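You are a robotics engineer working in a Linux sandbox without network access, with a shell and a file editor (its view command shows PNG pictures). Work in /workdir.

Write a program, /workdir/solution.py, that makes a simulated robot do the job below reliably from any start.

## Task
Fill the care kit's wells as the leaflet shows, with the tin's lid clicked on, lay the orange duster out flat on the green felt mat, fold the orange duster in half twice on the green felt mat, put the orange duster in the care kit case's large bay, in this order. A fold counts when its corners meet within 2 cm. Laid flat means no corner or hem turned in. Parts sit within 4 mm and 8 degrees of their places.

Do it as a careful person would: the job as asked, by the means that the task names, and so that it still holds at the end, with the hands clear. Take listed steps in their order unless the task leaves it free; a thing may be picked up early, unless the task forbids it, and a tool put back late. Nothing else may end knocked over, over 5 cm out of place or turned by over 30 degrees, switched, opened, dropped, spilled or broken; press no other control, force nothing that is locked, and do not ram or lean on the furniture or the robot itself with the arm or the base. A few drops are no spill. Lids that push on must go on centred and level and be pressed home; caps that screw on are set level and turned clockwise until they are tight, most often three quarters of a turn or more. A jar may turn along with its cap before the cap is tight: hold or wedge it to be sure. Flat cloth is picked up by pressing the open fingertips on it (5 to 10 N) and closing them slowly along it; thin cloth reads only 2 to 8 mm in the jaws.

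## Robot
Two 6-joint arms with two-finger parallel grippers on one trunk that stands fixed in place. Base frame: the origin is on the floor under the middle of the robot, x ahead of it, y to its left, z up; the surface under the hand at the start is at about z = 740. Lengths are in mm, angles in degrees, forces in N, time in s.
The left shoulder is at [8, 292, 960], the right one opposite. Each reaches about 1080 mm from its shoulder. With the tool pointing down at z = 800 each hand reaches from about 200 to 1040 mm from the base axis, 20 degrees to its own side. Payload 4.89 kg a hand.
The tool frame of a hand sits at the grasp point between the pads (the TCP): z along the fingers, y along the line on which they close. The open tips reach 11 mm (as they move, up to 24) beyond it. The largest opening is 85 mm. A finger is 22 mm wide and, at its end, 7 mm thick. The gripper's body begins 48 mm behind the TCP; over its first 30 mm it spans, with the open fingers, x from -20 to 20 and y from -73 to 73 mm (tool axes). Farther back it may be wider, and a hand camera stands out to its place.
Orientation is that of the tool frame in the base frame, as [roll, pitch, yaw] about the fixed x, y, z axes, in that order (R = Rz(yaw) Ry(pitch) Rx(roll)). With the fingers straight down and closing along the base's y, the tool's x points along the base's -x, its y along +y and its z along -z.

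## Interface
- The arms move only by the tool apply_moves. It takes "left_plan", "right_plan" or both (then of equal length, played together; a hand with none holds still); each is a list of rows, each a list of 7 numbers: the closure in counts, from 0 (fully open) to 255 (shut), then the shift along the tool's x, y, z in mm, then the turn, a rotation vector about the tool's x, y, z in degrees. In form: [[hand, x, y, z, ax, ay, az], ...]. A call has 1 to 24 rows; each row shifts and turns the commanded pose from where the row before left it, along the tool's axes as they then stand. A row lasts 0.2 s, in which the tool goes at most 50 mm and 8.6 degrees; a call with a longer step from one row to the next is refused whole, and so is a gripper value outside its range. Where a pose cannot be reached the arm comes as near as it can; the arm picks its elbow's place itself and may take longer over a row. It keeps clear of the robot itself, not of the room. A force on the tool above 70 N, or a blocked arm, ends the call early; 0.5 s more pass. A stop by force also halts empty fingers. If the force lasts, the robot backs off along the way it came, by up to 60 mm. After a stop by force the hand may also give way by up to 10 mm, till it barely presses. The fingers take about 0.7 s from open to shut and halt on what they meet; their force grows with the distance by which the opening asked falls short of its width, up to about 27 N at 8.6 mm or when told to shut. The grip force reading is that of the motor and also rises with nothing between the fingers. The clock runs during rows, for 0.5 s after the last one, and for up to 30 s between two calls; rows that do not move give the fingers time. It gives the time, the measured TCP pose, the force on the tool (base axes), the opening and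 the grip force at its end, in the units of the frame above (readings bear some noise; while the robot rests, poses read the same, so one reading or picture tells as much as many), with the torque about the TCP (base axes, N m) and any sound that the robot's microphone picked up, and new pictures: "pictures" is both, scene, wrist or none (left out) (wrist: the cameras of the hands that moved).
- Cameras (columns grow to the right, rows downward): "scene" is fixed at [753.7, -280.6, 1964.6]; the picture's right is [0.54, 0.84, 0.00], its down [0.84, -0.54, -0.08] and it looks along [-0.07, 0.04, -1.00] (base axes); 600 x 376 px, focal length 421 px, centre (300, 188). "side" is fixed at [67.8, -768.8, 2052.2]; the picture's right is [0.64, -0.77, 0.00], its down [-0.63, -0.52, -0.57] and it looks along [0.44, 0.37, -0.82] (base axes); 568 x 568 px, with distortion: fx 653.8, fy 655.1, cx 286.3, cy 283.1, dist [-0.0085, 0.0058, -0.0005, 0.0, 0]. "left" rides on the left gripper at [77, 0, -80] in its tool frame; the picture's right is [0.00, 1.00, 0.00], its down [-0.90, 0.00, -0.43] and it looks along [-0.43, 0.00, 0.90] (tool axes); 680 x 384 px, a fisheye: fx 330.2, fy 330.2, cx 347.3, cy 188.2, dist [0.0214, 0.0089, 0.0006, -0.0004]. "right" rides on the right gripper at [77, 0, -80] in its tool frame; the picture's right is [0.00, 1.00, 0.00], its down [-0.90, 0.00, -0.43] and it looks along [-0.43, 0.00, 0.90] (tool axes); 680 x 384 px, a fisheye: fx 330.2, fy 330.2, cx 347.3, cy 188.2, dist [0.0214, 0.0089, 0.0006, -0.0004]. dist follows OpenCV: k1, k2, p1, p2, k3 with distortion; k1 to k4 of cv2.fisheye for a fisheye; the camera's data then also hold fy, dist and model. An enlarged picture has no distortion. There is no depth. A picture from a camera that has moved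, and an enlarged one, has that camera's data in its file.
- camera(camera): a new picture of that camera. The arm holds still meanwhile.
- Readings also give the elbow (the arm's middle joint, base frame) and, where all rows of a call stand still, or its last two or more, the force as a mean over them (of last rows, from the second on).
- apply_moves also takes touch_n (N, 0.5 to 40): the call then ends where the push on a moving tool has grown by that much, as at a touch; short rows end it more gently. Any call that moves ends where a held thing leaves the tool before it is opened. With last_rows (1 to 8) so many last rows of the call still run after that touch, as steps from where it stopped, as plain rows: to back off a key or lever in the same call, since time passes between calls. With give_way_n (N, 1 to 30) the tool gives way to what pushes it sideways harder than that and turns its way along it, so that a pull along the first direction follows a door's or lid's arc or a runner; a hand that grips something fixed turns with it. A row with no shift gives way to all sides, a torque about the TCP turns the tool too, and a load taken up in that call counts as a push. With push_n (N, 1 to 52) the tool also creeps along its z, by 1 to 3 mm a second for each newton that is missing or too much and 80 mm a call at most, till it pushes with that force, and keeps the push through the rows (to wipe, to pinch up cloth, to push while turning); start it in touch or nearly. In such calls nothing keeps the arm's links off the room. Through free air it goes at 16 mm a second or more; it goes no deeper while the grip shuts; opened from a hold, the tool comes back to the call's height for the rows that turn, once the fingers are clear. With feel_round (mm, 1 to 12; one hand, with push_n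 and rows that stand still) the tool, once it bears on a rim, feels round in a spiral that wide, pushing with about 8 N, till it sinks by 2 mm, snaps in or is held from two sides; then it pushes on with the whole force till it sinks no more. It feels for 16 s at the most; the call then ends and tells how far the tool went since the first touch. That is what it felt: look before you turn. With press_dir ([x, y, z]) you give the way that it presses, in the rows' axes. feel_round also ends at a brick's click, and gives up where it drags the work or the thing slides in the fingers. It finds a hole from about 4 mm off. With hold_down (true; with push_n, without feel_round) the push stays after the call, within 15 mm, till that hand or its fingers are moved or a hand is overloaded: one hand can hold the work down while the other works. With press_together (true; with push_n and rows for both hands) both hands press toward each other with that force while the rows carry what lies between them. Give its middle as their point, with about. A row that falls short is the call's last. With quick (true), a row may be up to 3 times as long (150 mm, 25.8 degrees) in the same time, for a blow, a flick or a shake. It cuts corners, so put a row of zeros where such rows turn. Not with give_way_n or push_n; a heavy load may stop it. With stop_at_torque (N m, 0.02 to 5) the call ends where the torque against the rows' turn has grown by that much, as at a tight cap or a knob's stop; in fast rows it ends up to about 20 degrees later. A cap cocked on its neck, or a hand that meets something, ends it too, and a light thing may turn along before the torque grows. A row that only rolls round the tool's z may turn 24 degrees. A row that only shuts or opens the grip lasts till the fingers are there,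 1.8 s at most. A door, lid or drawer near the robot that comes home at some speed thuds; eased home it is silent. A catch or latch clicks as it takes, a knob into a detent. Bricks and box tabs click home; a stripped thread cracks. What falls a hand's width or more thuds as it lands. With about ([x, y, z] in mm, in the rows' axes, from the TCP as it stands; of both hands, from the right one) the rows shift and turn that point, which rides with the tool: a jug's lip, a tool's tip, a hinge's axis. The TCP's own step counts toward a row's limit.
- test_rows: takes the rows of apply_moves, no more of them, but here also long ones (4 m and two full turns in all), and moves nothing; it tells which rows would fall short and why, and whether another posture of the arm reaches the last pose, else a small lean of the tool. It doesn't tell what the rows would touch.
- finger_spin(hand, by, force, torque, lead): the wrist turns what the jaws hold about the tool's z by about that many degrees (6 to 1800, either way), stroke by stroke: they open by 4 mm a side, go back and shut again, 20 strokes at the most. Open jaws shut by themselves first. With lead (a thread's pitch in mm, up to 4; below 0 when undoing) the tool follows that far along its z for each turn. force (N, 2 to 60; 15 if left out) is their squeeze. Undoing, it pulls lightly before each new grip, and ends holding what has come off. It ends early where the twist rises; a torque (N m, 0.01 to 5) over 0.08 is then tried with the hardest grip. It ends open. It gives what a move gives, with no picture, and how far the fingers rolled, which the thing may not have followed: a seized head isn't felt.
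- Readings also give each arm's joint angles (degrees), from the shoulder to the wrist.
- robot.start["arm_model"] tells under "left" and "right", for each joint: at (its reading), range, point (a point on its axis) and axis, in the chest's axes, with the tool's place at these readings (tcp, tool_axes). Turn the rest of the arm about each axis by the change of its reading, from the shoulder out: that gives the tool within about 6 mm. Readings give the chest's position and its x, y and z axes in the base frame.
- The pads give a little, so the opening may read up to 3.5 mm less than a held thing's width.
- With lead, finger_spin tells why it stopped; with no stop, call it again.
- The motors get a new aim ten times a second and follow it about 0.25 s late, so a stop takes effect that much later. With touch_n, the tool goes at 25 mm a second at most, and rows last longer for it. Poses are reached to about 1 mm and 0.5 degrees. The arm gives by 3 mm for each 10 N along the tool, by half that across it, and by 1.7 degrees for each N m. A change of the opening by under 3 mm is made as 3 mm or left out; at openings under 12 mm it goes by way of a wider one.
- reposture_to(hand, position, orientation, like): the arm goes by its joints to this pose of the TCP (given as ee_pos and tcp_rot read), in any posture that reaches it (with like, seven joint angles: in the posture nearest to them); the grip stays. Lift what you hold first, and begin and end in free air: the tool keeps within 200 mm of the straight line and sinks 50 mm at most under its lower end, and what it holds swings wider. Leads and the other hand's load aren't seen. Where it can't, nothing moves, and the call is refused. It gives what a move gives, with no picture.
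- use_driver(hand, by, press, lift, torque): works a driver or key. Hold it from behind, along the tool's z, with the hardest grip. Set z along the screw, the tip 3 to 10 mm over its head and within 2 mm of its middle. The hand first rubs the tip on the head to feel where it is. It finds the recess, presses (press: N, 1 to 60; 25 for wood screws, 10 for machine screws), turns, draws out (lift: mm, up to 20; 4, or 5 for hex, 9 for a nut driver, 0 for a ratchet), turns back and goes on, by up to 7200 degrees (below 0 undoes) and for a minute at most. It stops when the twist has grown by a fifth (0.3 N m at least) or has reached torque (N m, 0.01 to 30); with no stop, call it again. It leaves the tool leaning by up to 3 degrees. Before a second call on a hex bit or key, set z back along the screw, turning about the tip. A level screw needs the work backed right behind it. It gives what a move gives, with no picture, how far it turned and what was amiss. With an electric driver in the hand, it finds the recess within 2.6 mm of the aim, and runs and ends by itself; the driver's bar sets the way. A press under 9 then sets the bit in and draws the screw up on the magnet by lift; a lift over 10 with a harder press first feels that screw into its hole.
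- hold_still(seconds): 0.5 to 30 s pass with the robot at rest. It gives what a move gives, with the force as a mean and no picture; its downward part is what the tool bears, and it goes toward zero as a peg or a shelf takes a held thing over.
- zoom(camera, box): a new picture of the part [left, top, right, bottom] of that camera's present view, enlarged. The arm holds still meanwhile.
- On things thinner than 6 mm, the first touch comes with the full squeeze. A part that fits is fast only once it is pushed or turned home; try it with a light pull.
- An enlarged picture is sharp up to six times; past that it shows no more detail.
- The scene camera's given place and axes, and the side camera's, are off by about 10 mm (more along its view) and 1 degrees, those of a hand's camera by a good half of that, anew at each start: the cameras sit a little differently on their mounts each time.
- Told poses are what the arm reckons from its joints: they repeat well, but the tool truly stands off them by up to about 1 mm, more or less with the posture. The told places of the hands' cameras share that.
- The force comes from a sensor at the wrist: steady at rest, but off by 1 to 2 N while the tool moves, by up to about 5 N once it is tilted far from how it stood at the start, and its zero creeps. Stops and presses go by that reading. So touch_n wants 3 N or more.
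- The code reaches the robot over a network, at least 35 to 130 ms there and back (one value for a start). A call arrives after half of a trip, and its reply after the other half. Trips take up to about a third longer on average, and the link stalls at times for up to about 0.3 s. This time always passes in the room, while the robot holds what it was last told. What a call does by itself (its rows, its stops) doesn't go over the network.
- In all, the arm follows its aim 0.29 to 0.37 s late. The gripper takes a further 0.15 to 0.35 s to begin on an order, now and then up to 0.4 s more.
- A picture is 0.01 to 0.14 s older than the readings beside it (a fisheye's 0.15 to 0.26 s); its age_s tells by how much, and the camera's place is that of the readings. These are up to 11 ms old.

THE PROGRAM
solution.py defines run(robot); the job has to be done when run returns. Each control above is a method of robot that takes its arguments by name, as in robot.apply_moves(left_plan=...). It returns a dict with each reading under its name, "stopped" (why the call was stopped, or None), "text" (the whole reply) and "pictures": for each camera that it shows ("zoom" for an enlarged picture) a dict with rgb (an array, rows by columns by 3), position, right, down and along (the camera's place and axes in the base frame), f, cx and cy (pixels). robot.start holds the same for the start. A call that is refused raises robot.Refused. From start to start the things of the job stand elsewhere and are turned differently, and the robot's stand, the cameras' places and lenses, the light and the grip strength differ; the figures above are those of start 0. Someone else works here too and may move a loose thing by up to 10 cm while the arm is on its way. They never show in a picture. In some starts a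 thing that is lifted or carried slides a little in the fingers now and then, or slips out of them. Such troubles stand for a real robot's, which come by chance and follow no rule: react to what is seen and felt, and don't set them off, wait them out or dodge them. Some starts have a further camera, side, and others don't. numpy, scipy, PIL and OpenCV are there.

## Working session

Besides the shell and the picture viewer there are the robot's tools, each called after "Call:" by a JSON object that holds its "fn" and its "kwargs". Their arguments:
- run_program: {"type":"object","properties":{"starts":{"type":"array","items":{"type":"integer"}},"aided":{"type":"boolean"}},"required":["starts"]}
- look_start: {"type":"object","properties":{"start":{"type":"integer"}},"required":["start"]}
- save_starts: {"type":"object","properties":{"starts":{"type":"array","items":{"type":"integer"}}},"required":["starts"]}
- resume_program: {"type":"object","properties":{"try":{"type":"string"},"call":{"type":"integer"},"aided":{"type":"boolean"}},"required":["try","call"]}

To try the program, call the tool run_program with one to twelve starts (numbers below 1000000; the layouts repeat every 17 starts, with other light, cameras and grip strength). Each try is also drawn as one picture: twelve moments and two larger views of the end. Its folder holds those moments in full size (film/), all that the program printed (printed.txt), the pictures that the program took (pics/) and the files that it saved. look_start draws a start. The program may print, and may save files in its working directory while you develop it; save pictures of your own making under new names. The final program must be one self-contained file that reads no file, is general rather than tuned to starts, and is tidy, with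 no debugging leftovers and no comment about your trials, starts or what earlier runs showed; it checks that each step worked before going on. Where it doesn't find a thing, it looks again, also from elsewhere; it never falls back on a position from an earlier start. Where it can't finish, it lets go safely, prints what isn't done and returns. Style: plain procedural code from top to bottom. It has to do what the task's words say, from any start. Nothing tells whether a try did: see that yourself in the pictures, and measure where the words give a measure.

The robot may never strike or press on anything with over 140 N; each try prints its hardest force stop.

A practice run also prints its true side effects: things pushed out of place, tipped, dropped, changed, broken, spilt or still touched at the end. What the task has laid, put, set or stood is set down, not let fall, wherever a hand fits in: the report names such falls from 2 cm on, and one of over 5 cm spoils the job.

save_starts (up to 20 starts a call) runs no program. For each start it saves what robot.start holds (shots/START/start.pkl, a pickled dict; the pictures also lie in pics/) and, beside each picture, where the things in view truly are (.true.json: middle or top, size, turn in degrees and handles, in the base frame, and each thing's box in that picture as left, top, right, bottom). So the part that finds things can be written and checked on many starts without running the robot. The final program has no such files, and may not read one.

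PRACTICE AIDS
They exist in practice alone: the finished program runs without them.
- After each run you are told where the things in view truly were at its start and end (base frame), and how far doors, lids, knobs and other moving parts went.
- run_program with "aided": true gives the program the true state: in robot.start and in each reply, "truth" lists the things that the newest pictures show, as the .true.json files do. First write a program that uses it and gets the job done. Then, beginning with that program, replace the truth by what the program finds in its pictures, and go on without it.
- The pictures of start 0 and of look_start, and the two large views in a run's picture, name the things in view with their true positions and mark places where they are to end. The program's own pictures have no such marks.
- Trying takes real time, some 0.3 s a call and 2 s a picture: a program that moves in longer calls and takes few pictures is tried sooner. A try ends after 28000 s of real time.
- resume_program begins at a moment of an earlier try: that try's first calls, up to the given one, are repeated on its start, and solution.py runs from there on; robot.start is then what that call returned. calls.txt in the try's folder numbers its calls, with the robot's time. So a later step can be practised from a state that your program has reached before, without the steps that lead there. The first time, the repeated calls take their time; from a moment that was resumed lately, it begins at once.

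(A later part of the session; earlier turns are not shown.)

Call:
{"fn": "run_program", "kwargs": {"starts": [102,103,104,105,106,107,108,109,110,111]}}

```text
start 102: the program ran to its end; ended at 1051 s after 525 calls; force stops 0; side effects: none; picture: runs/068_start102/film.png
truly, at the start (base frame, mm): care kit case middle [669.0, -566.0, 753.0], turned -158.0 degrees; beeswax tin middle [591.0, 77.0, 755.0], turned -142.0 degrees; buffing brush middle [717.0, 266.0, 755.0], turned 78.0 degrees; leather oil bottle middle [770.0, 163.0, 778.0], turned 174.0 degrees; leather dye bottle middle [726.0, 36.0, 774.0], turned 170.0 degrees; wool dauber middle [523.0, 41.0, 766.0], turned -99.0 degrees; edge slicker middle [587.0, 217.0, 754.0], turned 8.0 degrees; suede eraser middle [699.0, 134.0, 757.0], turned -40.0 degrees; beeswax tin lid middle [600.0, 359.0, 744.0], turned -20.0 degrees; orange duster middle [583.0, -67.0, 758.0], its own corners [[502.0, 25.0, 749.0], [565.0, -72.0, 744.0], [556.0, -124.0, 743.0], [638.0, 12.0, 742.0]], 27% lying open; green felt mat top [720.0, -180.0, 742.0], turned -90.0 degrees; care kit case's large bay top [698.0, -639.0, 746.0], turned -158.0 degrees
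truly, at the end (base frame, mm): care kit case middle [669.0, -566.0, 753.0], turned -158.0 degrees; beeswax tin middle [672.0, -430.0, 761.0], turned -151.0 degrees; buffing brush middle [585.0, -456.0, 761.0], turned 22.0 degrees; leather oil bottle middle [707.0, -492.0, 784.0], turned 151.0 degrees; leather dye bottle middle [671.0, -521.0, 780.0], turned 167.0 degrees; wool dauber middle [593.0, -553.0, 772.0], turned -112.0 degrees; edge slicker middle [604.0, -498.0, 760.0], turned 22.0 degrees; suede eraser middle [634.0, -537.0, 763.0], turned -158.0 degrees; beeswax tin lid middle [672.0, -430.0, 774.0], turned -55.0 degrees; orange duster middle [686.0, -648.0, 752.0], its own corners [[721.0, -560.0, 760.0], [726.0, -569.0, 757.0], [723.0, -566.0, 747.0], [725.0, -581.0, 754.0]], 26% lying open; green felt mat top [720.0, -180.0, 742.0], turned -90.0 degrees; care kit case's large bay top [698.0, -639.0, 746.0], turned -158.0 degrees; kit leaflet middle [909.0, 240.0, 873.0], turned -90.0 degrees
The duster lies flat.
The duster is folded once.
The duster is folded twice.
Done: the kit is filled, and the duster lies folded in the large bay.

start 103: the program ran to its end; ended at 1242 s after 660 calls; force stops 0; side effects: none; picture: runs/068_start103/film.png
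truly, at the start (base frame, mm): care kit case middle [504.0, -375.0, 753.0], turned -80.0 degrees; beeswax tin middle [352.0, 307.0, 755.0], turned 73.0 degrees; buffing brush middle [552.0, 398.0, 755.0], turned 89.0 degrees; leather oil bottle middle [423.0, 470.0, 778.0], turned 130.0 degrees; leather dye bottle middle [456.0, 396.0, 774.0], turned 175.0 degrees; wool dauber middle [551.0, 510.0, 766.0], turned 27.0 degrees; edge slicker middle [428.0, 300.0, 754.0], turned -105.0 degrees; suede eraser middle [517.0, 286.0, 757.0], turned -114.0 degrees; beeswax tin lid middle [389.0, 397.0, 744.0], turned -103.0 degrees; orange duster middle [450.0, 80.0, 762.0], its own corners [[369.0, 92.0, 751.0], [445.0, 73.0, 742.0], [427.0, 10.0, 743.0], [480.0, 162.0, 743.0]], 22% lying open; green felt mat top [520.0, 20.0, 742.0], turned -90.0 degrees; care kit case's large bay top [581.0, -361.0, 746.0], turned -80.0 degrees; kit leaflet middle [709.0, 440.0, 873.0], turned -90.0 degrees
truly, at the end (base frame, mm): care kit case middle [505.0, -374.0, 753.0], turned -80.0 degrees; beeswax tin middle [374.0, -343.0, 761.0], turned -47.0 degrees; buffing brush middle [381.0, -433.0, 761.0], turned -80.0 degrees; leather oil bottle middle [440.0, -320.0, 784.0], turned -55.0 degrees; leather dye bottle middle [462.0, -361.0, 780.0], turned 0.0 degrees; wool dauber middle [478.0, -446.0, 772.0], turned -158.0 degrees; edge slicker middle [426.0, -424.0, 760.0], turned 101.0 degrees; suede eraser middle [469.0, -404.0, 763.0], turned 100.0 degrees; beeswax tin lid middle [374.0, -343.0, 774.0], turned 145.0 degrees; orange duster middle [588.0, -364.0, 751.0], its own corners [[669.0, -413.0, 750.0], [662.0, -420.0, 747.0], [658.0, -411.0, 753.0], [660.0, -414.0,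 750.0]], 25% lying open; green felt mat top [520.0, 20.0, 742.0], turned -90.0 degrees; care kit case's large bay top [582.0, -361.0, 746.0], turned -80.0 degrees; kit leaflet middle [709.0, 440.0, 873.0], turned -90.0 degrees
The duster lies flat.
The duster is folded once.
The duster hasn't come out well; it is laid out anew.
The duster lies flat.
The duster hasn't come out well; it is laid out anew.
The duster lies flat.
The duster is folded once.
The duster is folded twice.
Done: the kit is filled, and the duster lies folded in the large bay.

start 104: the program ran to its end; ended at 2248 s after 1054 calls; force stops 0; side effects: none; picture: runs/068_start104/film.png
truly, at the start (base frame, mm): care kit case middle [733.0, -458.0, 753.0], turned 100.0 degrees; beeswax tin middle [724.0, 96.0, 755.0], turned -99.0 degrees; buffing brush middle [666.0, 419.0, 755.0], turned -101.0 degrees; leather oil bottle middle [575.0, 79.0, 778.0], turned 20.0 degrees; leather dye bottle middle [731.0, 216.0, 774.0], turned 112.0 degrees; wool dauber middle [668.0, 167.0, 766.0], turned -107.0 degrees; edge slicker middle [546.0, 371.0, 754.0], turned 119.0 degrees; suede eraser middle [636.0, 263.0, 757.0], turned 163.0 degrees; beeswax tin lid middle [580.0, 184.0, 744.0], turned -143.0 degrees; orange duster middle [633.0, 24.0, 759.0], its own corners [[569.0, 42.0, 743.0], [619.0, 11.0, 744.0], [628.0, -45.0, 748.0], [617.0, 138.0, 741.0]], 27% lying open; green felt mat top [720.0, -130.0, 742.0], turned -90.0 degrees; care kit case's large bay top [656.0, -472.0, 746.0], turned 100.0 degrees; kit leaflet middle [907.0, 290.0, 873.0], turned -92.0 degrees
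truly, at the end (base frame, mm): care kit case middle [733.0, -458.0, 753.0], turned 100.0 degrees; beeswax tin middle [866.0, -488.0, 761.0], turned 152.0 degrees; buffing brush middle [857.0, -397.0, 761.0], turned 101.0 degrees; leather oil bottle middle [798.0, -511.0, 784.0], turned -92.0 degrees; leather dye bottle middle [777.0, -469.0, 780.0], turned -15.0 degrees; wool dauber middle [760.0, -386.0, 772.0], turned 139.0 degrees; edge slicker middle [812.0, -408.0, 760.0], turned 100.0 degrees; suede eraser middle [769.0, -429.0, 763.0], turned 100.0 degrees; beeswax tin lid middle [866.0, -488.0, 774.0], turned 97.0 degrees; orange duster middle [655.0, -462.0, 753.0], its own corners [[729.0, -509.0, 747.0], [718.0, -516.0, 764.0], [724.0, -517.0, 748.0], [712.0, -503.0, 748.0]], 24% lying open; green felt mat top [720.0, -130.0, 742.0], turned -90.0 degrees; care kit case's large bay top [656.0, -472.0, 746.0], turned 100.0 degrees; kit leaflet middle [907.0, 290.0, 873.0], turned -92.0 degrees
The duster lies flat.
The duster hasn't come out well; it is laid out anew.
The duster lies flat.
The duster is folded once.
The duster hasn't come out well; it is laid out anew.
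The duster lies flat.
The duster is folded once.
The duster is folded twice.
Done: the kit is filled, and the duster lies folded in the large bay.

start 105: the program ran to its end; ended at 795 s after 432 calls; force stops 0; side effects: none; picture: runs/068_start105/film.png
truly, at the start (base frame, mm): care kit case middle [646.0, -544.0, 754.0], turned 16.0 degrees; beeswax tin middle [658.0, 13.0, 755.0], turned -8.0 degrees; buffing brush middle [577.0, 24.0, 755.0], turned 91.0 degrees; leather oil bottle middle [771.0, -34.0, 779.0], turned -157.0 degrees; leather dye bottle middle [634.0, 81.0, 774.0], turned -137.0 degrees; wool dauber middle [722.0, 191.0, 766.0], turned -114.0 degrees; edge slicker middle [613.0, 166.0, 754.0], turned -76.0 degrees; suede eraser middle [765.0, 95.0, 757.0], turned 144.0 degrees; beeswax tin lid middle [546.0, 164.0, 744.0], turned 87.0 degrees; orange duster middle [558.0, -110.0, 758.0], its own corners [[488.0, -125.0, 733.0], [541.0, -124.0, 745.0], [661.0, -198.0, 743.0], [548.0, -18.0, 741.0]], 33% lying open; green felt mat top [720.0, -230.0, 742.0], turned -90.0 degrees; care kit case's large bay top [625.0, -469.0, 748.0], turned 16.0 degrees; kit leaflet middle [909.0, 190.0, 873.0], turned -90.0 degrees
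truly, at the end (base frame, mm): care kit case middle [651.0, -539.0, 754.0], turned 15.0 degrees; beeswax tin middle [634.0, -674.0, 761.0], turned -59.0 degrees; buffing brush middle [721.0, -658.0, 762.0], turned 15.0 degrees; leather oil bottle middle [603.0, -610.0, 785.0], turned -159.0 degrees; leather dye bottle middle [642.0, -584.0, 781.0], turned -153.0 degrees; wool dauber middle [725.0, -561.0, 773.0], turned -138.0 degrees; edge slicker middle [707.0, -614.0, 761.0], turned -165.0 degrees; suede eraser middle [684.0, -572.0, 764.0], turned 15.0 degrees; beeswax tin lid middle [634.0, -674.0, 774.0], turned 60.0 degrees; orange duster middle [628.0, -471.0, 753.0], its own corners [[669.0, -389.0, 750.0], [676.0, -398.0, 750.0], [668.0, -391.0, 761.0], [675.0, -391.0, 753.0]], 25% lying open; green felt mat top [720.0, -230.0, 742.0], turned -90.0 degrees; care kit case's large bay top [631.0, -464.0, 748.0], turned 15.0 degrees; kit leaflet middle [909.0, 190.0, 873.0], turned -90.0 degrees
The duster lies flat.
The duster is folded once.
The duster is folded twice.
Done: the kit is filled, and the duster lies folded in the large bay.

start 106: the program ran to its end; ended at 2368 s after 1164 calls; force stops 0; side effects: none; picture: runs/068_start106/film.png
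truly, at the start (base frame, mm): care kit case middle [860.0, -544.0, 754.0], turned -34.0 degrees; beeswax tin middle [845.0, 374.0, 755.0], turned 59.0 degrees; buffing brush middle [828.0, 98.0, 755.0], turned 3.0 degrees; leather oil bottle middle [765.0, 154.0, 778.0], turned 20.0 degrees; leather dye bottle middle [876.0, 153.0, 774.0], turned 122.0 degrees; wool dauber middle [672.0, 220.0, 766.0], turned 26.0 degrees; edge slicker middle [881.0, 243.0, 754.0], turned 7.0 degrees; suede eraser middle [745.0, 81.0, 757.0], turned -107.0 degrees; beeswax tin lid middle [759.0, 12.0, 746.0], turned -176.0 degrees; orange duster middle [750.0, -48.0, 762.0], its own corners [[671.0, -22.0, 752.0], [739.0, -65.0, 743.0], [728.0, -96.0, 743.0], [782.0, 31.0, 749.0]], 21% lying open; green felt mat top [870.0, -180.0, 742.0], turned -90.0 degrees; care kit case's large bay top [904.0, -480.0, 748.0], turned -34.0 degrees
truly, at the end (base frame, mm): care kit case middle [860.0, -544.0, 754.0], turned -35.0 degrees; beeswax tin middle [747.0, -618.0, 761.0], turned -23.0 degrees; buffing brush middle [816.0, -675.0, 762.0], turned -34.0 degrees; leather oil bottle middle [775.0, -553.0, 785.0], turned -48.0 degrees; leather dye bottle middle [820.0, -567.0, 781.0], turned 52.0 degrees; wool dauber middle [892.0, -614.0, 773.0], turned -44.0 degrees; edge slicker middle [838.0, -635.0, 761.0], turned -34.0 degrees; suede eraser middle [855.0, -591.0, 764.0], turned -34.0 degrees; beeswax tin lid middle [747.0, -618.0, 774.0], turned 116.0 degrees; orange duster middle [837.0, -171.0, 748.0], its own corners [[746.0, -229.0, 752.0], [680.0, -99.0, 742.0], [939.0, -24.0, 747.0], [928.0, -192.0, 743.0]], 66% lying open; green felt mat top [870.0, -180.0, 742.0], turned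 -90.0 degrees; care kit case's large bay top [904.0, -480.0, 748.0], turned -35.0 degrees; kit leaflet middle [1053.0, 234.0, 873.0], turned -94.0 degrees
The duster lies flat.
The duster is folded once.
The duster hasn't come out well; it is laid out anew.
The duster lies flat.
The duster hasn't come out well; it is laid out anew.
The duster lies flat.
The duster hasn't come out well; it is laid out anew.
The duster lies flat.
The duster hasn't come out well; it is laid out anew.
The duster lies flat.
The duster is folded once.
The duster hasn't come out well; it is laid out anew.
Stopped: the duster doesn't come to lie flat. Not in place: duster.

start 107: the program ran to its end; ended at 2540 s after 1238 calls; force stops 0; side effects: none; picture: runs/068_start107/film.png
truly, at the start (base frame, mm): care kit case middle [744.0, -432.0, 754.0], turned 19.0 degrees; beeswax tin middle [772.0, 137.0, 755.0], turned 94.0 degrees; buffing brush middle [687.0, 210.0, 755.0], turned 113.0 degrees; leather oil bottle middle [591.0, 199.0, 778.0], turned -74.0 degrees; leather dye bottle middle [591.0, 264.0, 774.0], turned 108.0 degrees; wool dauber middle [571.0, 109.0, 766.0], turned -55.0 degrees; edge slicker middle [732.0, 395.0, 754.0], turned -39.0 degrees; suede eraser middle [651.0, 390.0, 757.0], turned -154.0 degrees; beeswax tin lid middle [675.0, 305.0, 744.0], turned 31.0 degrees; orange duster middle [658.0, 90.0, 761.0], its own corners [[591.0, 152.0, 751.0], [649.0, 93.0, 743.0], [612.0, 53.0, 764.0], [707.0, 175.0, 741.0]], 25% lying open; green felt mat top [770.0, -80.0, 742.0], turned -90.0 degrees; care kit case's large bay top [718.0, -359.0, 748.0], turned 19.0 degrees; kit leaflet middle [949.0, 342.0, 873.0], turned -89.0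 degrees
truly, at the end (base frame, mm): care kit case middle [743.0, -432.0, 754.0], turned 19.0 degrees; beeswax tin middle [736.0, -568.0, 761.0], turned 68.0 degrees; buffing brush middle [822.0, -546.0, 762.0], turned 19.0 degrees; leather oil bottle middle [700.0, -506.0, 785.0], turned -95.0 degrees; leather dye bottle middle [738.0, -478.0, 781.0], turned 74.0 degrees; wool dauber middle [818.0, -448.0, 773.0], turned -72.0 degrees; edge slicker middle [804.0, -504.0, 761.0], turned 19.0 degrees; suede eraser middle [778.0, -463.0, 764.0], turned -161.0 degrees; beeswax tin lid middle [736.0, -569.0, 774.0], turned 34.0 degrees; orange duster middle [725.0, -54.0, 745.0], its own corners [[592.0, -134.0, 743.0], [842.0, -179.0, 743.0], [842.0, 72.0, 760.0], [596.0, 69.0, 754.0]], 84% lying open; green felt mat top [770.0, -80.0, 742.0], turned -90.0 degrees; care kit case's large bay top [717.0, -359.0, 748.0], turned 19.0 degrees; kit leaflet middle [949.0, 342.0, 873.0], turned -89.0 degrees
The duster lies flat.
The duster hasn't come out well; it is laid out anew.
The duster lies flat.
The duster is folded once.
The duster is folded twice.
The duster hasn't come out well; it is laid out anew.
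The duster lies flat.
The duster is folded once.
The duster is folded twice.
The duster hasn't come out well; it is laid out anew.
Stopped: the duster doesn't come to lie flat. Not in place: duster.

start 108: the program ran to its end; ended at 1035 s after 556 calls; force stops 0; side effects: none; picture: runs/068_start108/film.png
truly, at the start (base frame, mm): care kit case middle [666.0, -409.0, 753.0], turned 152.0 degrees; beeswax tin middle [492.0, 214.0, 755.0], turned -152.0 degrees; buffing brush middle [573.0, 486.0, 755.0], turned -136.0 degrees; leather oil bottle middle [526.0, 390.0, 778.0], turned 140.0 degrees; leather dye bottle middle [719.0, 200.0, 774.0], turned -83.0 degrees; wool dauber middle [680.0, 492.0, 766.0], turned 30.0 degrees; edge slicker middle [624.0, 396.0, 754.0], turned 4.0 degrees; suede eraser middle [689.0, 282.0, 757.0], turned 60.0 degrees; beeswax tin lid middle [616.0, 202.0, 744.0], turned 155.0 degrees; orange duster middle [554.0, 57.0, 760.0], its own corners [[465.0, 90.0, 750.0], [535.0, 50.0, 743.0], [570.0, -25.0, 755.0], [595.0, 135.0, 743.0]], 28% lying open; green felt mat top [670.0, -30.0, 742.0], turned -90.0 degrees; care kit case's large bay top [629.0, -477.0, 746.0], turned 152.0 degrees; kit leaflet middle [857.0, 383.0, 873.0], turned -90.0 degrees
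truly, at the end (base frame, mm): care kit case middle [666.0, -409.0, 753.0], turned 152.0 degrees; beeswax tin middle [773.0, -323.0, 761.0], turned 135.0 degrees; buffing brush middle [697.0, -274.0, 761.0], turned 152.0 degrees; leather oil bottle middle [749.0, -391.0, 784.0], turned 38.0 degrees; leather dye bottle middle [703.0, -381.0, 780.0], turned -161.0 degrees; wool dauber middle [628.0, -343.0, 772.0], turned -73.0 degrees; edge slicker middle [677.0, -315.0, 760.0], turned -29.0 degrees; suede eraser middle [666.0, -363.0, 763.0], turned 152.0 degrees; beeswax tin lid middle [773.0, -323.0, 774.0], turned 88.0 degrees; orange duster middle [629.0, -479.0, 752.0], its own corners [[718.0, -446.0, 753.0], [713.0, -445.0, 750.0], [711.0, -451.0, 748.0], [701.0, -468.0, 765.0]], 25% lying open; green felt mat top [670.0, -30.0, 742.0], turned -90.0 degrees; care kit case's large bay top [629.0, -477.0, 746.0], turned 152.0 degrees; kit leaflet middle [857.0, 383.0, 873.0], turned -90.0 degrees
The duster lies flat.
The duster is folded once.
The duster is folded twice.
Done: the kit is filled, and the duster lies folded in the large bay.

start 109: the program ran to its end; ended at 2099 s after 1037 calls; force stops 0; side effects: none; picture: runs/068_start109/film.png
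truly, at the start (base frame, mm): care kit case middle [874.0, -458.0, 753.0], turned -56.0 degrees; beeswax tin middle [855.0, 333.0, 755.0], turned -39.0 degrees; buffing brush middle [642.0, 442.0, 755.0], turned 74.0 degrees; leather oil bottle middle [829.0, 223.0, 778.0], turned 40.0 degrees; leather dye bottle middle [736.0, 230.0, 774.0], turned 35.0 degrees; wool dauber middle [752.0, 136.0, 766.0], turned 29.0 degrees; edge slicker middle [735.0, 422.0, 754.0], turned -33.0 degrees; suede eraser middle [686.0, 308.0, 757.0], turned -82.0 degrees; beeswax tin lid middle [842.0, 144.0, 744.0], turned 59.0 degrees; orange duster middle [746.0, 66.0, 762.0], its own corners [[712.0, 165.0, 746.0], [741.0, 62.0, 742.0], [703.0, -3.0, 743.0], [739.0, 162.0, 789.0]], 25% lying open; green felt mat top [820.0, -80.0, 742.0], turned -90.0 degrees; care kit case's large bay top [938.0, -415.0, 746.0], turned -56.0 degrees
truly, at the end (base frame, mm): care kit case middle [873.0, -458.0, 753.0], turned -56.0 degrees; beeswax tin middle [742.0, -484.0, 761.0], turned -148.0 degrees; buffing brush middle [784.0, -563.0, 761.0], turned -56.0 degrees; leather oil bottle middle [792.0, -435.0, 784.0], turned -59.0 degrees; leather dye bottle middle [828.0, -464.0, 780.0], turned -64.0 degrees; wool dauber middle [876.0, -534.0, 772.0], turned -58.0 degrees; edge slicker middle [820.0, -535.0, 760.0], turned -56.0 degrees; suede eraser middle [852.0, -501.0, 765.0], turned 124.0 degrees; beeswax tin lid middle [742.0, -484.0, 774.0], turned -115.0 degrees; orange duster middle [952.0, -451.0, 761.0], its own corners [[972.0, -466.0, 747.0], [981.0, -557.0, 750.0], [1033.0, -417.0, 756.0], [1036.0, -422.0, 747.0]], 30% lying open; green felt mat top [820.0, -80.0, 742.0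], turned -90.0 degrees; care kit case's large bay top [938.0, -415.0, 746.0], turned -56.0 degrees; kit leaflet middle [1009.0, 340.0, 873.0], turned -90.0 degrees
The duster lies flat.
The duster hasn't come out well; it is laid out anew.
The duster lies flat.
The duster is folded once.
The duster is folded twice.
The duster hasn't come out well; it is laid out anew.
The duster lies flat.
The duster is folded once.
The duster hasn't come out well; it is laid out anew.
The duster lies flat.
The duster hasn't come out well; it is laid out anew.
The duster lies flat.
The duster hasn't come out well; it is laid out anew.
The duster lies flat.
The duster is folded once.
The duster is folded twice.
Stopped: the duster is in the case, but its corners may lie apart. Not in place: duster.

start 110: the program ran to its end; ended at 2381 s after 1178 calls; force stops 0; side effects: none; picture: runs/068_start110/film.png
truly, at the start (base frame, mm): care kit case middle [728.0, -357.0, 754.0], turned -17.0 degrees; beeswax tin middle [785.0, 203.0, 755.0], turned 88.0 degrees; buffing brush middle [728.0, 379.0, 755.0], turned 113.0 degrees; leather oil bottle middle [776.0, 292.0, 778.0], turned -177.0 degrees; leather dye bottle middle [577.0, 213.0, 774.0], turned 108.0 degrees; wool dauber middle [576.0, 67.0, 767.0], turned 29.0 degrees; edge slicker middle [793.0, 446.0, 754.0], turned -98.0 degrees; suede eraser middle [645.0, 209.0, 757.0], turned 97.0 degrees; beeswax tin lid middle [647.0, 281.0, 744.0], turned 161.0 degrees; orange duster middle [645.0, 103.0, 759.0], its own corners [[546.0, 132.0, 745.0], [624.0, 95.0, 742.0], [653.0, 38.0, 753.0], [689.0, 216.0, 741.0]], 33% lying open; green felt mat top [770.0, -30.0, 742.0], turned -90.0 degrees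; care kit case's large bay top [751.0, -282.0, 748.0], turned -17.0 degrees; kit leaflet middle [959.0, 390.0, 873.0], turned -90.0 degrees
truly, at the end (base frame, mm): care kit case middle [727.0, -357.0, 754.0], turned -17.0 degrees; beeswax tin middle [641.0, -460.0, 761.0], turned 52.0 degrees; buffing brush middle [724.0, -495.0, 762.0], turned 163.0 degrees; leather oil bottle middle [649.0, -390.0, 785.0], turned 116.0 degrees; leather dye bottle middle [696.0, -391.0, 781.0], turned 50.0 degrees; wool dauber middle [779.0, -415.0, 773.0], turned -24.0 degrees; edge slicker middle [734.0, -451.0, 761.0], turned 163.0 degrees; suede eraser middle [737.0, -403.0, 764.0], turned 163.0 degrees; beeswax tin lid middle [641.0, -460.0, 774.0], turned 109.0 degrees; orange duster middle [757.0, -25.0, 749.0], its own corners [[777.0, -74.0, 785.0], [685.0, 74.0, 756.0], [621.0, 4.0, 750.0], [760.0, -87.0, 743.0]], 36% lying open; green felt mat top [770.0, -30.0, 742.0], turned -90.0 degrees; care kit case's large bay top [751.0, -282.0, 748.0], turned -17.0 degrees; kit leaflet middle [959.0, 390.0, 873.0], turned -90.0 degrees
The duster lies flat.
The duster is folded once.
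The duster hasn't come out well; it is laid out anew.
The duster lies flat.
The duster is folded once.
The duster hasn't come out well; it is laid out anew.
The duster lies flat.
The duster hasn't come out well; it is laid out anew.
The duster lies flat.
The duster is folded once.
The duster hasn't come out well; it is laid out anew.
The duster lies flat.
The duster is folded once.
The duster hasn't come out well; it is laid out anew.
Stopped: the duster doesn't come to lie flat. Not in place: duster.

start 111: the program ran to its end; ended at 2016 s after 1062 calls; force stops 0; side effects: none; picture: runs/068_start111/film.png
truly, at the start (base frame, mm): care kit case middle [757.0, -596.0, 753.0], turned -136.0 degrees; beeswax tin middle [572.0, -174.0, 756.0], turned -82.0 degrees; buffing brush middle [662.0, 173.0, 755.0], turned 81.0 degrees; leather oil bottle middle [737.0, 93.0, 778.0], turned -51.0 degrees; leather dye bottle middle [824.0, 54.0, 774.0], turned -14.0 degrees; wool dauber middle [607.0, 263.0, 766.0], turned 44.0 degrees; edge slicker middle [765.0, 205.0, 754.0], turned 86.0 degrees; suede eraser middle [658.0, 51.0, 757.0], turned 78.0 degrees; beeswax tin lid middle [558.0, -42.0, 744.0], turned 123.0 degrees; orange duster middle [641.0, -1.0, 763.0], its own corners [[570.0, 26.0, 756.0], [635.0, -30.0, 745.0], [628.0, -104.0, 744.0], [667.0, 73.0, 741.0]], 21% lying open; green felt mat top [770.0, -180.0, 742.0], turned -90.0 degrees; care kit case's large bay top [811.0, -652.0, 746.0], turned -136.0 degrees
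truly, at the end (base frame, mm): care kit case middle [757.0, -596.0, 753.0], turned -136.0 degrees; beeswax tin middle [709.0, -470.0, 761.0], turned -50.0 degrees; buffing brush middle [637.0, -527.0, 761.0], turned 44.0 degrees; leather oil bottle middle [765.0, -511.0, 784.0], turned -35.0 degrees; leather dye bottle middle [742.0, -552.0, 780.0], turned -4.0 degrees; wool dauber middle [682.0, -614.0, 772.0], turned 47.0 degrees; edge slicker middle [671.0, -557.0, 760.0], turned -136.0 degrees; suede eraser middle [712.0, -583.0, 763.0], turned 45.0 degrees; beeswax tin lid middle [709.0, -470.0, 774.0], turned 149.0 degrees; orange duster middle [814.0, -654.0, 752.0], its own corners [[828.0, -566.0, 747.0], [805.0, -575.0, 764.0], [815.0, -559.0, 752.0], [824.0, -564.0, 748.0]], 25% lying open; green felt mat top [770.0, -180.0, 742.0], turned -90.0 degrees; care kit case's large bay top [811.0, -652.0, 746.0], turned -136.0 degrees; kit leaflet middle [959.0, 240.0, 873.0], turned -90.0 degrees
The duster lies flat.
The duster is folded once.
The duster hasn't come out well; it is laid out anew.
The duster lies flat.
The duster hasn't come out well; it is laid out anew.
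The duster lies flat.
The duster hasn't come out well; it is laid out anew.
The duster lies flat.
The duster hasn't come out well; it is laid out anew.
The duster lies flat.
The duster hasn't come out well; it is laid out anew.
The duster lies flat.
The duster is folded once.
The duster hasn't come out well; it is laid out anew.
The duster lies flat.
The duster hasn't come out well; it is laid out anew.
The duster lies flat.
The duster is folded once.
The duster is folded twice.
Done: the kit is filled, and the duster lies folded in the large bay.
```

```bash
cd /workdir/runs; python3 - <<'E'
import numpy as np
C={102:[[721,-560,760],[726,-569,757],[723,-566,747],[725,-581,754]],103:[[669,-413,750],[662,-420,747],[658,-411,753],[660,-414,750]],104:[[729,-509,747],[718,-516,764],[724,-517,748],[712,-503,748]],105:[[669,-389,750],[676,-398,750],[668,-391,761],[675,-391,753]],108:[[718,-446,753],[713,-445,750],[711,-451,748],[701,-468,765]],111:[[828,-566,747],[805,-575,764],[815,-559,752],[824,-564,748]]}
for s,c in C.items():
    c=np.array(c,float); print(s,np.linalg.norm((c[:,None]-c)[...,:2],axis=2).max().round(1),np.linalg.norm((c[:,None]-c),axis=2).max().round(1))
E
ls 068_start111 068_start111/pics | head -30; ls 068_start111/pics | wc -l; head -5 068_start111/calls.txt
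```

```text
102 21.4 22.2
103 11.2 11.6
104 18.4 21.5
105 11.4 15.3
108 27.8 30.3
111 24.7 30.0
068_start111:
calls.txt
film
film.png
pics
printed.txt
solution.py

068_start111/pics:
000_left.json
000_left.png
000_right.json
000_right.png
000_scene.json
000_scene.png
000_side.json
000_side.png
003_left.json
003_left.png
006_left.json
006_left.png
008_left.json
008_left.png
011_left.json
011_left.png
015_right.json
015_right.png
017_right.json
017_right.png
020_right.json
396
1 1.9 s apply_moves
2 4.2 s apply_moves
3 4.2 s camera
4 7.1 s apply_moves
5 7.2 s camera
```

```bash
cd /workdir/dev; cat p2_camera.py | sed -n 1,60p; grep -n "def fit_outlines" -A32 p3_mat.py; cat ../runs/068_start111/pics/003_left.json; ls ../runs/068_start111/pics/*.png | xargs -n1 basename | tr '\n' ' ' | cut -c1-3200
```

```text
# ---------------------------------------------------------------- cameras

CAMERA_PLACE = vec(77, 0, -80)
CAMERA_AXES = np.array([[0, -0.903, -0.43], [1, 0, 0], [0, -0.43, 0.903]])


def take(camera):
    picture = W["robot"].camera(camera=camera)["pictures"][camera]
    return dict(picture, camera=camera, gap=gap(camera) if camera in HANDS else None)


def frame(picture, mount=None):
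    """The camera's place and axes (as columns), corrected by what is known of its mount."""
    if mount is None:
        mount = W["mount"].get(picture["camera"], np.zeros(6))
    axes = np.column_stack([picture["right"], picture["down"], picture["along"]])
    return picture["position"] + axes @ mount[:3], axes @ Rotation.from_rotvec(mount[3:], degrees=True).as_matrix()


def lens(picture, radius):
    """Distorted radius for a ray's angle off the axis (fisheye) or its tangent (other lenses)."""
    k = picture.get("dist")
    if k is None:
        return radius
    r2 = radius * radius
    if picture["model"] == "fisheye":
        return radius * (1 + r2 * (k[0] + r2 * (k[1] + r2 * (k[2] + r2 * k[3]))))
    return radius * (1 + r2 * (k[0] + r2 * (k[1] + r2 * k[4])))


def project(picture, points, mount=None):
    """Pixel positions of points given in the base frame."""
    place, axes = frame(picture, mount)
    local = (np.asarray(points, float) - place) @ axes
    across = np.maximum(np.hypot(local[..., 0], local[..., 1]), 1e-9)
    if picture.get("model") == "fisheye":
        radius = np.arctan2(across, local[..., 2])
    else:
        radius = np.minimum(across / np.maximum(local[..., 2], 1e-3), 3.0)
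    scale = lens(picture, radius) / across
    return np.stack([picture["cx"] + picture["f"] * scale * local[..., 0],
                     picture["cy"] + picture.get("fy", picture["f"]) * scale * local[..., 1]], -1)


def grid(centre, half, cell):
    """Level points around the centre; rows run along x and columns along y."""
    half = np.broadcast_to(half, 2)
    x, y = (np.arange(-h, h + cell / 2, cell) for h in half)
    return np.stack(np.broadcast_arrays(centre[0] + x[:, None], centre[1] + y[None, :], centre[2]), -1)


def sample(image, pixels):
    """The image's values at any array of pixel positions."""
    flat = pixels.reshape(-1, 2).astype(np.float32)
    table = np.vstack([flat, np.zeros((256 - len(flat) % 256, 2), np.float32)]).reshape(-1, 256, 2)
    values = cv2.remap(image, table, None, cv2.INTER_LINEAR, borderMode=cv2.BORDER_REPLICATE)
    return values.reshape(-1, *image.shape[2:])[:len(flat)].reshape(*pixels.shape[:-1], *image.shape[2:])

76:def fit_outlines(sights, reaches, remount=False):
77-    """Fits the places of the mat and the case, and on request the camera's mount, to their edges.
78-
79-    A sight is a thing's name and a picture. Returns the share of the edges in view that fit."""
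80-    hand = sights[0][1]["camera"]
81-    start = np.concatenate([W["mount"].get(hand, np.zeros(6)), W["mat place"], W["case"]])
82-    spread = np.concatenate([vec(8, 8, 8, 1, 1, 1) * remount, (30, 30, 0, 2), (4, 4, 0.5 * remount, 2)])
83-    slots = {"mat": slice(6, 10), "case": slice(10, 14)}
84-    models = [(slots[thing], picture, *outline) for thing, picture in sights for outline in outlines(thing, picture)]
85-
86-    def misses(change):
87-        values = start + change * spread
88-        return np.concatenate([change] + [
89-            np.sum((project(picture, placed(values[slot], points[good]), values[:6]) - pixels) * normal, 1)
90-            for (slot, picture, points, _, _), (good, pixels, normal) in zip(models, edges)])
91-
92-    change, values = np.zeros(14), start
93-    for reach in reaches:
94-        edges, in_sight = [], 0
95-        for slot, picture, points, outward, feature in models:
96-            points, outward = placed(values[slot], points), outward @ spin(UP, values[slot][3]).T
97-            edges.append(find_edges(picture, feature, points, outward, reach))
98-            in_sight += in_view(picture, project(picture, points)).sum()
99-        change = least_squares(misses, change, loss="cauchy", f_scale=max(0.4, reach / 8), max_nfev=20).x
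100-        values = start + change * spread
101-        W["mount"][hand] = values[:6]
102-    W["mat place"], W["case"] = values[slots["mat"]], values[slots["case"]]
103-    W["mat"] = W["mat place"][:3]
104-    return np.sum(np.abs(misses(change)[14:]) < 1.2) / max(in_sight, 60)
105-
106-
107-def top_view(pictures, cells, feature):
108-    """The mean over the pictures of a feature at these points, and whether any of them shows the point."""
{"position": [617.4, -152.0, 1132.9], "right": [0.007, 0.9986, -0.0534], "down": [0.8628, 0.021, 0.505], "along": [0.5054, -0.0496, -0.8615], "f": 330.2, "cx": 347.3, "cy": 188.2, "fy": 330.2, "dist": [0.0214, 0.0089, 0.0006, -0.0004], "model": "fisheye", "age_s": 0.209}000_left.png 000_right.png 000_scene.png 000_side.png 003_left.png 006_left.png 008_left.png 011_left.png 015_right.png 017_right.png 020_right.png 022_right.png 025_right.png 027_right.png 029_right.png 032_right.png 035_right.png 040_left.png 042_left.png 044_left.png 047_left.png 049_left.png 067_left.png 069_left.png 071_left.png 073_left.png 076_left.png 080_right.png 082_right.png 097_right.png 099_right.png 1005_left.png 1006_right.png 1014_left.png 1015_right.png 1023_left.png 1024_right.png 1036_left.png 1037_right.png 1049_left.png 1050_right.png 1056_left.png 1057_right.png 1065_left.png 1066_right.png 106_right.png 1074_left.png 1075_right.png 1087_left.png 1088_right.png 1107_right.png 1110_left.png 1111_right.png 1129_right.png 1131_right.png 120_right.png 122_right.png 136_right.png 138_right.png 145_right.png 161_right.png 164_right.png 172_right.png 186_left.png 188_left.png 202_right.png 204_right.png 211_right.png 224_right.png 226_right.png 234_right.png 247_right.png 249_right.png 256_right.png 334_left.png 336_left.png 349_right.png 351_right.png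 357_right.png 370_right.png 372_right.png 380_right.png 392_left.png 393_right.png 404_left.png 405_right.png 419_left.png 420_right.png 434_left.png 435_right.png 447_left.png 448_right.png 454_left.png 455_right.png 463_left.png 464_right.png 476_left.png 477_right.png 483_left.png 484_right.png 493_left.png 494_right.png 502_left.png 503_right.png 516_left.png 517_right.png 537_right.png 540_left.png 541_right.png 544_left.png 545_right.png 558_left.png 559_right.png 571_left.png 572_right.png 578_left.png 579_right.png 591_left.png 592_right.png 598_left.png 599_right.png 610_left.png 611_right.png 618_left.png 619_right.png 627_left.png 628_right.png 636_left.png 637_right.png 650_left.png 651_right.png 662_left.png 663_right.png 670_left.png 671_right.png 679_left.png 680_right.png 688_left.png 689_right.png 702_left.png 703_right.png 714_left.png 715_right.png 721_left.png 722_right.png 730_left.png 731_right.png 744_left.png 745_right.png 756_left.png 757_right.png 764_left.png 765_right.png 776_left.png 777_right.png 783_left.png 784_right.png 795_left.png 796_right.png 803_left.png 804_right.png 815_left.png 816_right.png 822_left.png 823_right.png 831_left.png 832_right.png 845_left.png 846_right.png 857_left.png 858_right.png 864_left.png 865_right.png 874_left.png 875_right.png 887_left.png 888_right.png 907_right.png 910_left.png 911_right.png 914_left.png 915_right.png 928_left.png 929_right.png 940_left.png 941_right.png 947_left.png 948_right.png 960_left.png 961_right.png 967_left.png 968_right.png 979_left.png 980_right.png 986_left.png 987_right.png 995_left.png 996_right.png 
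```

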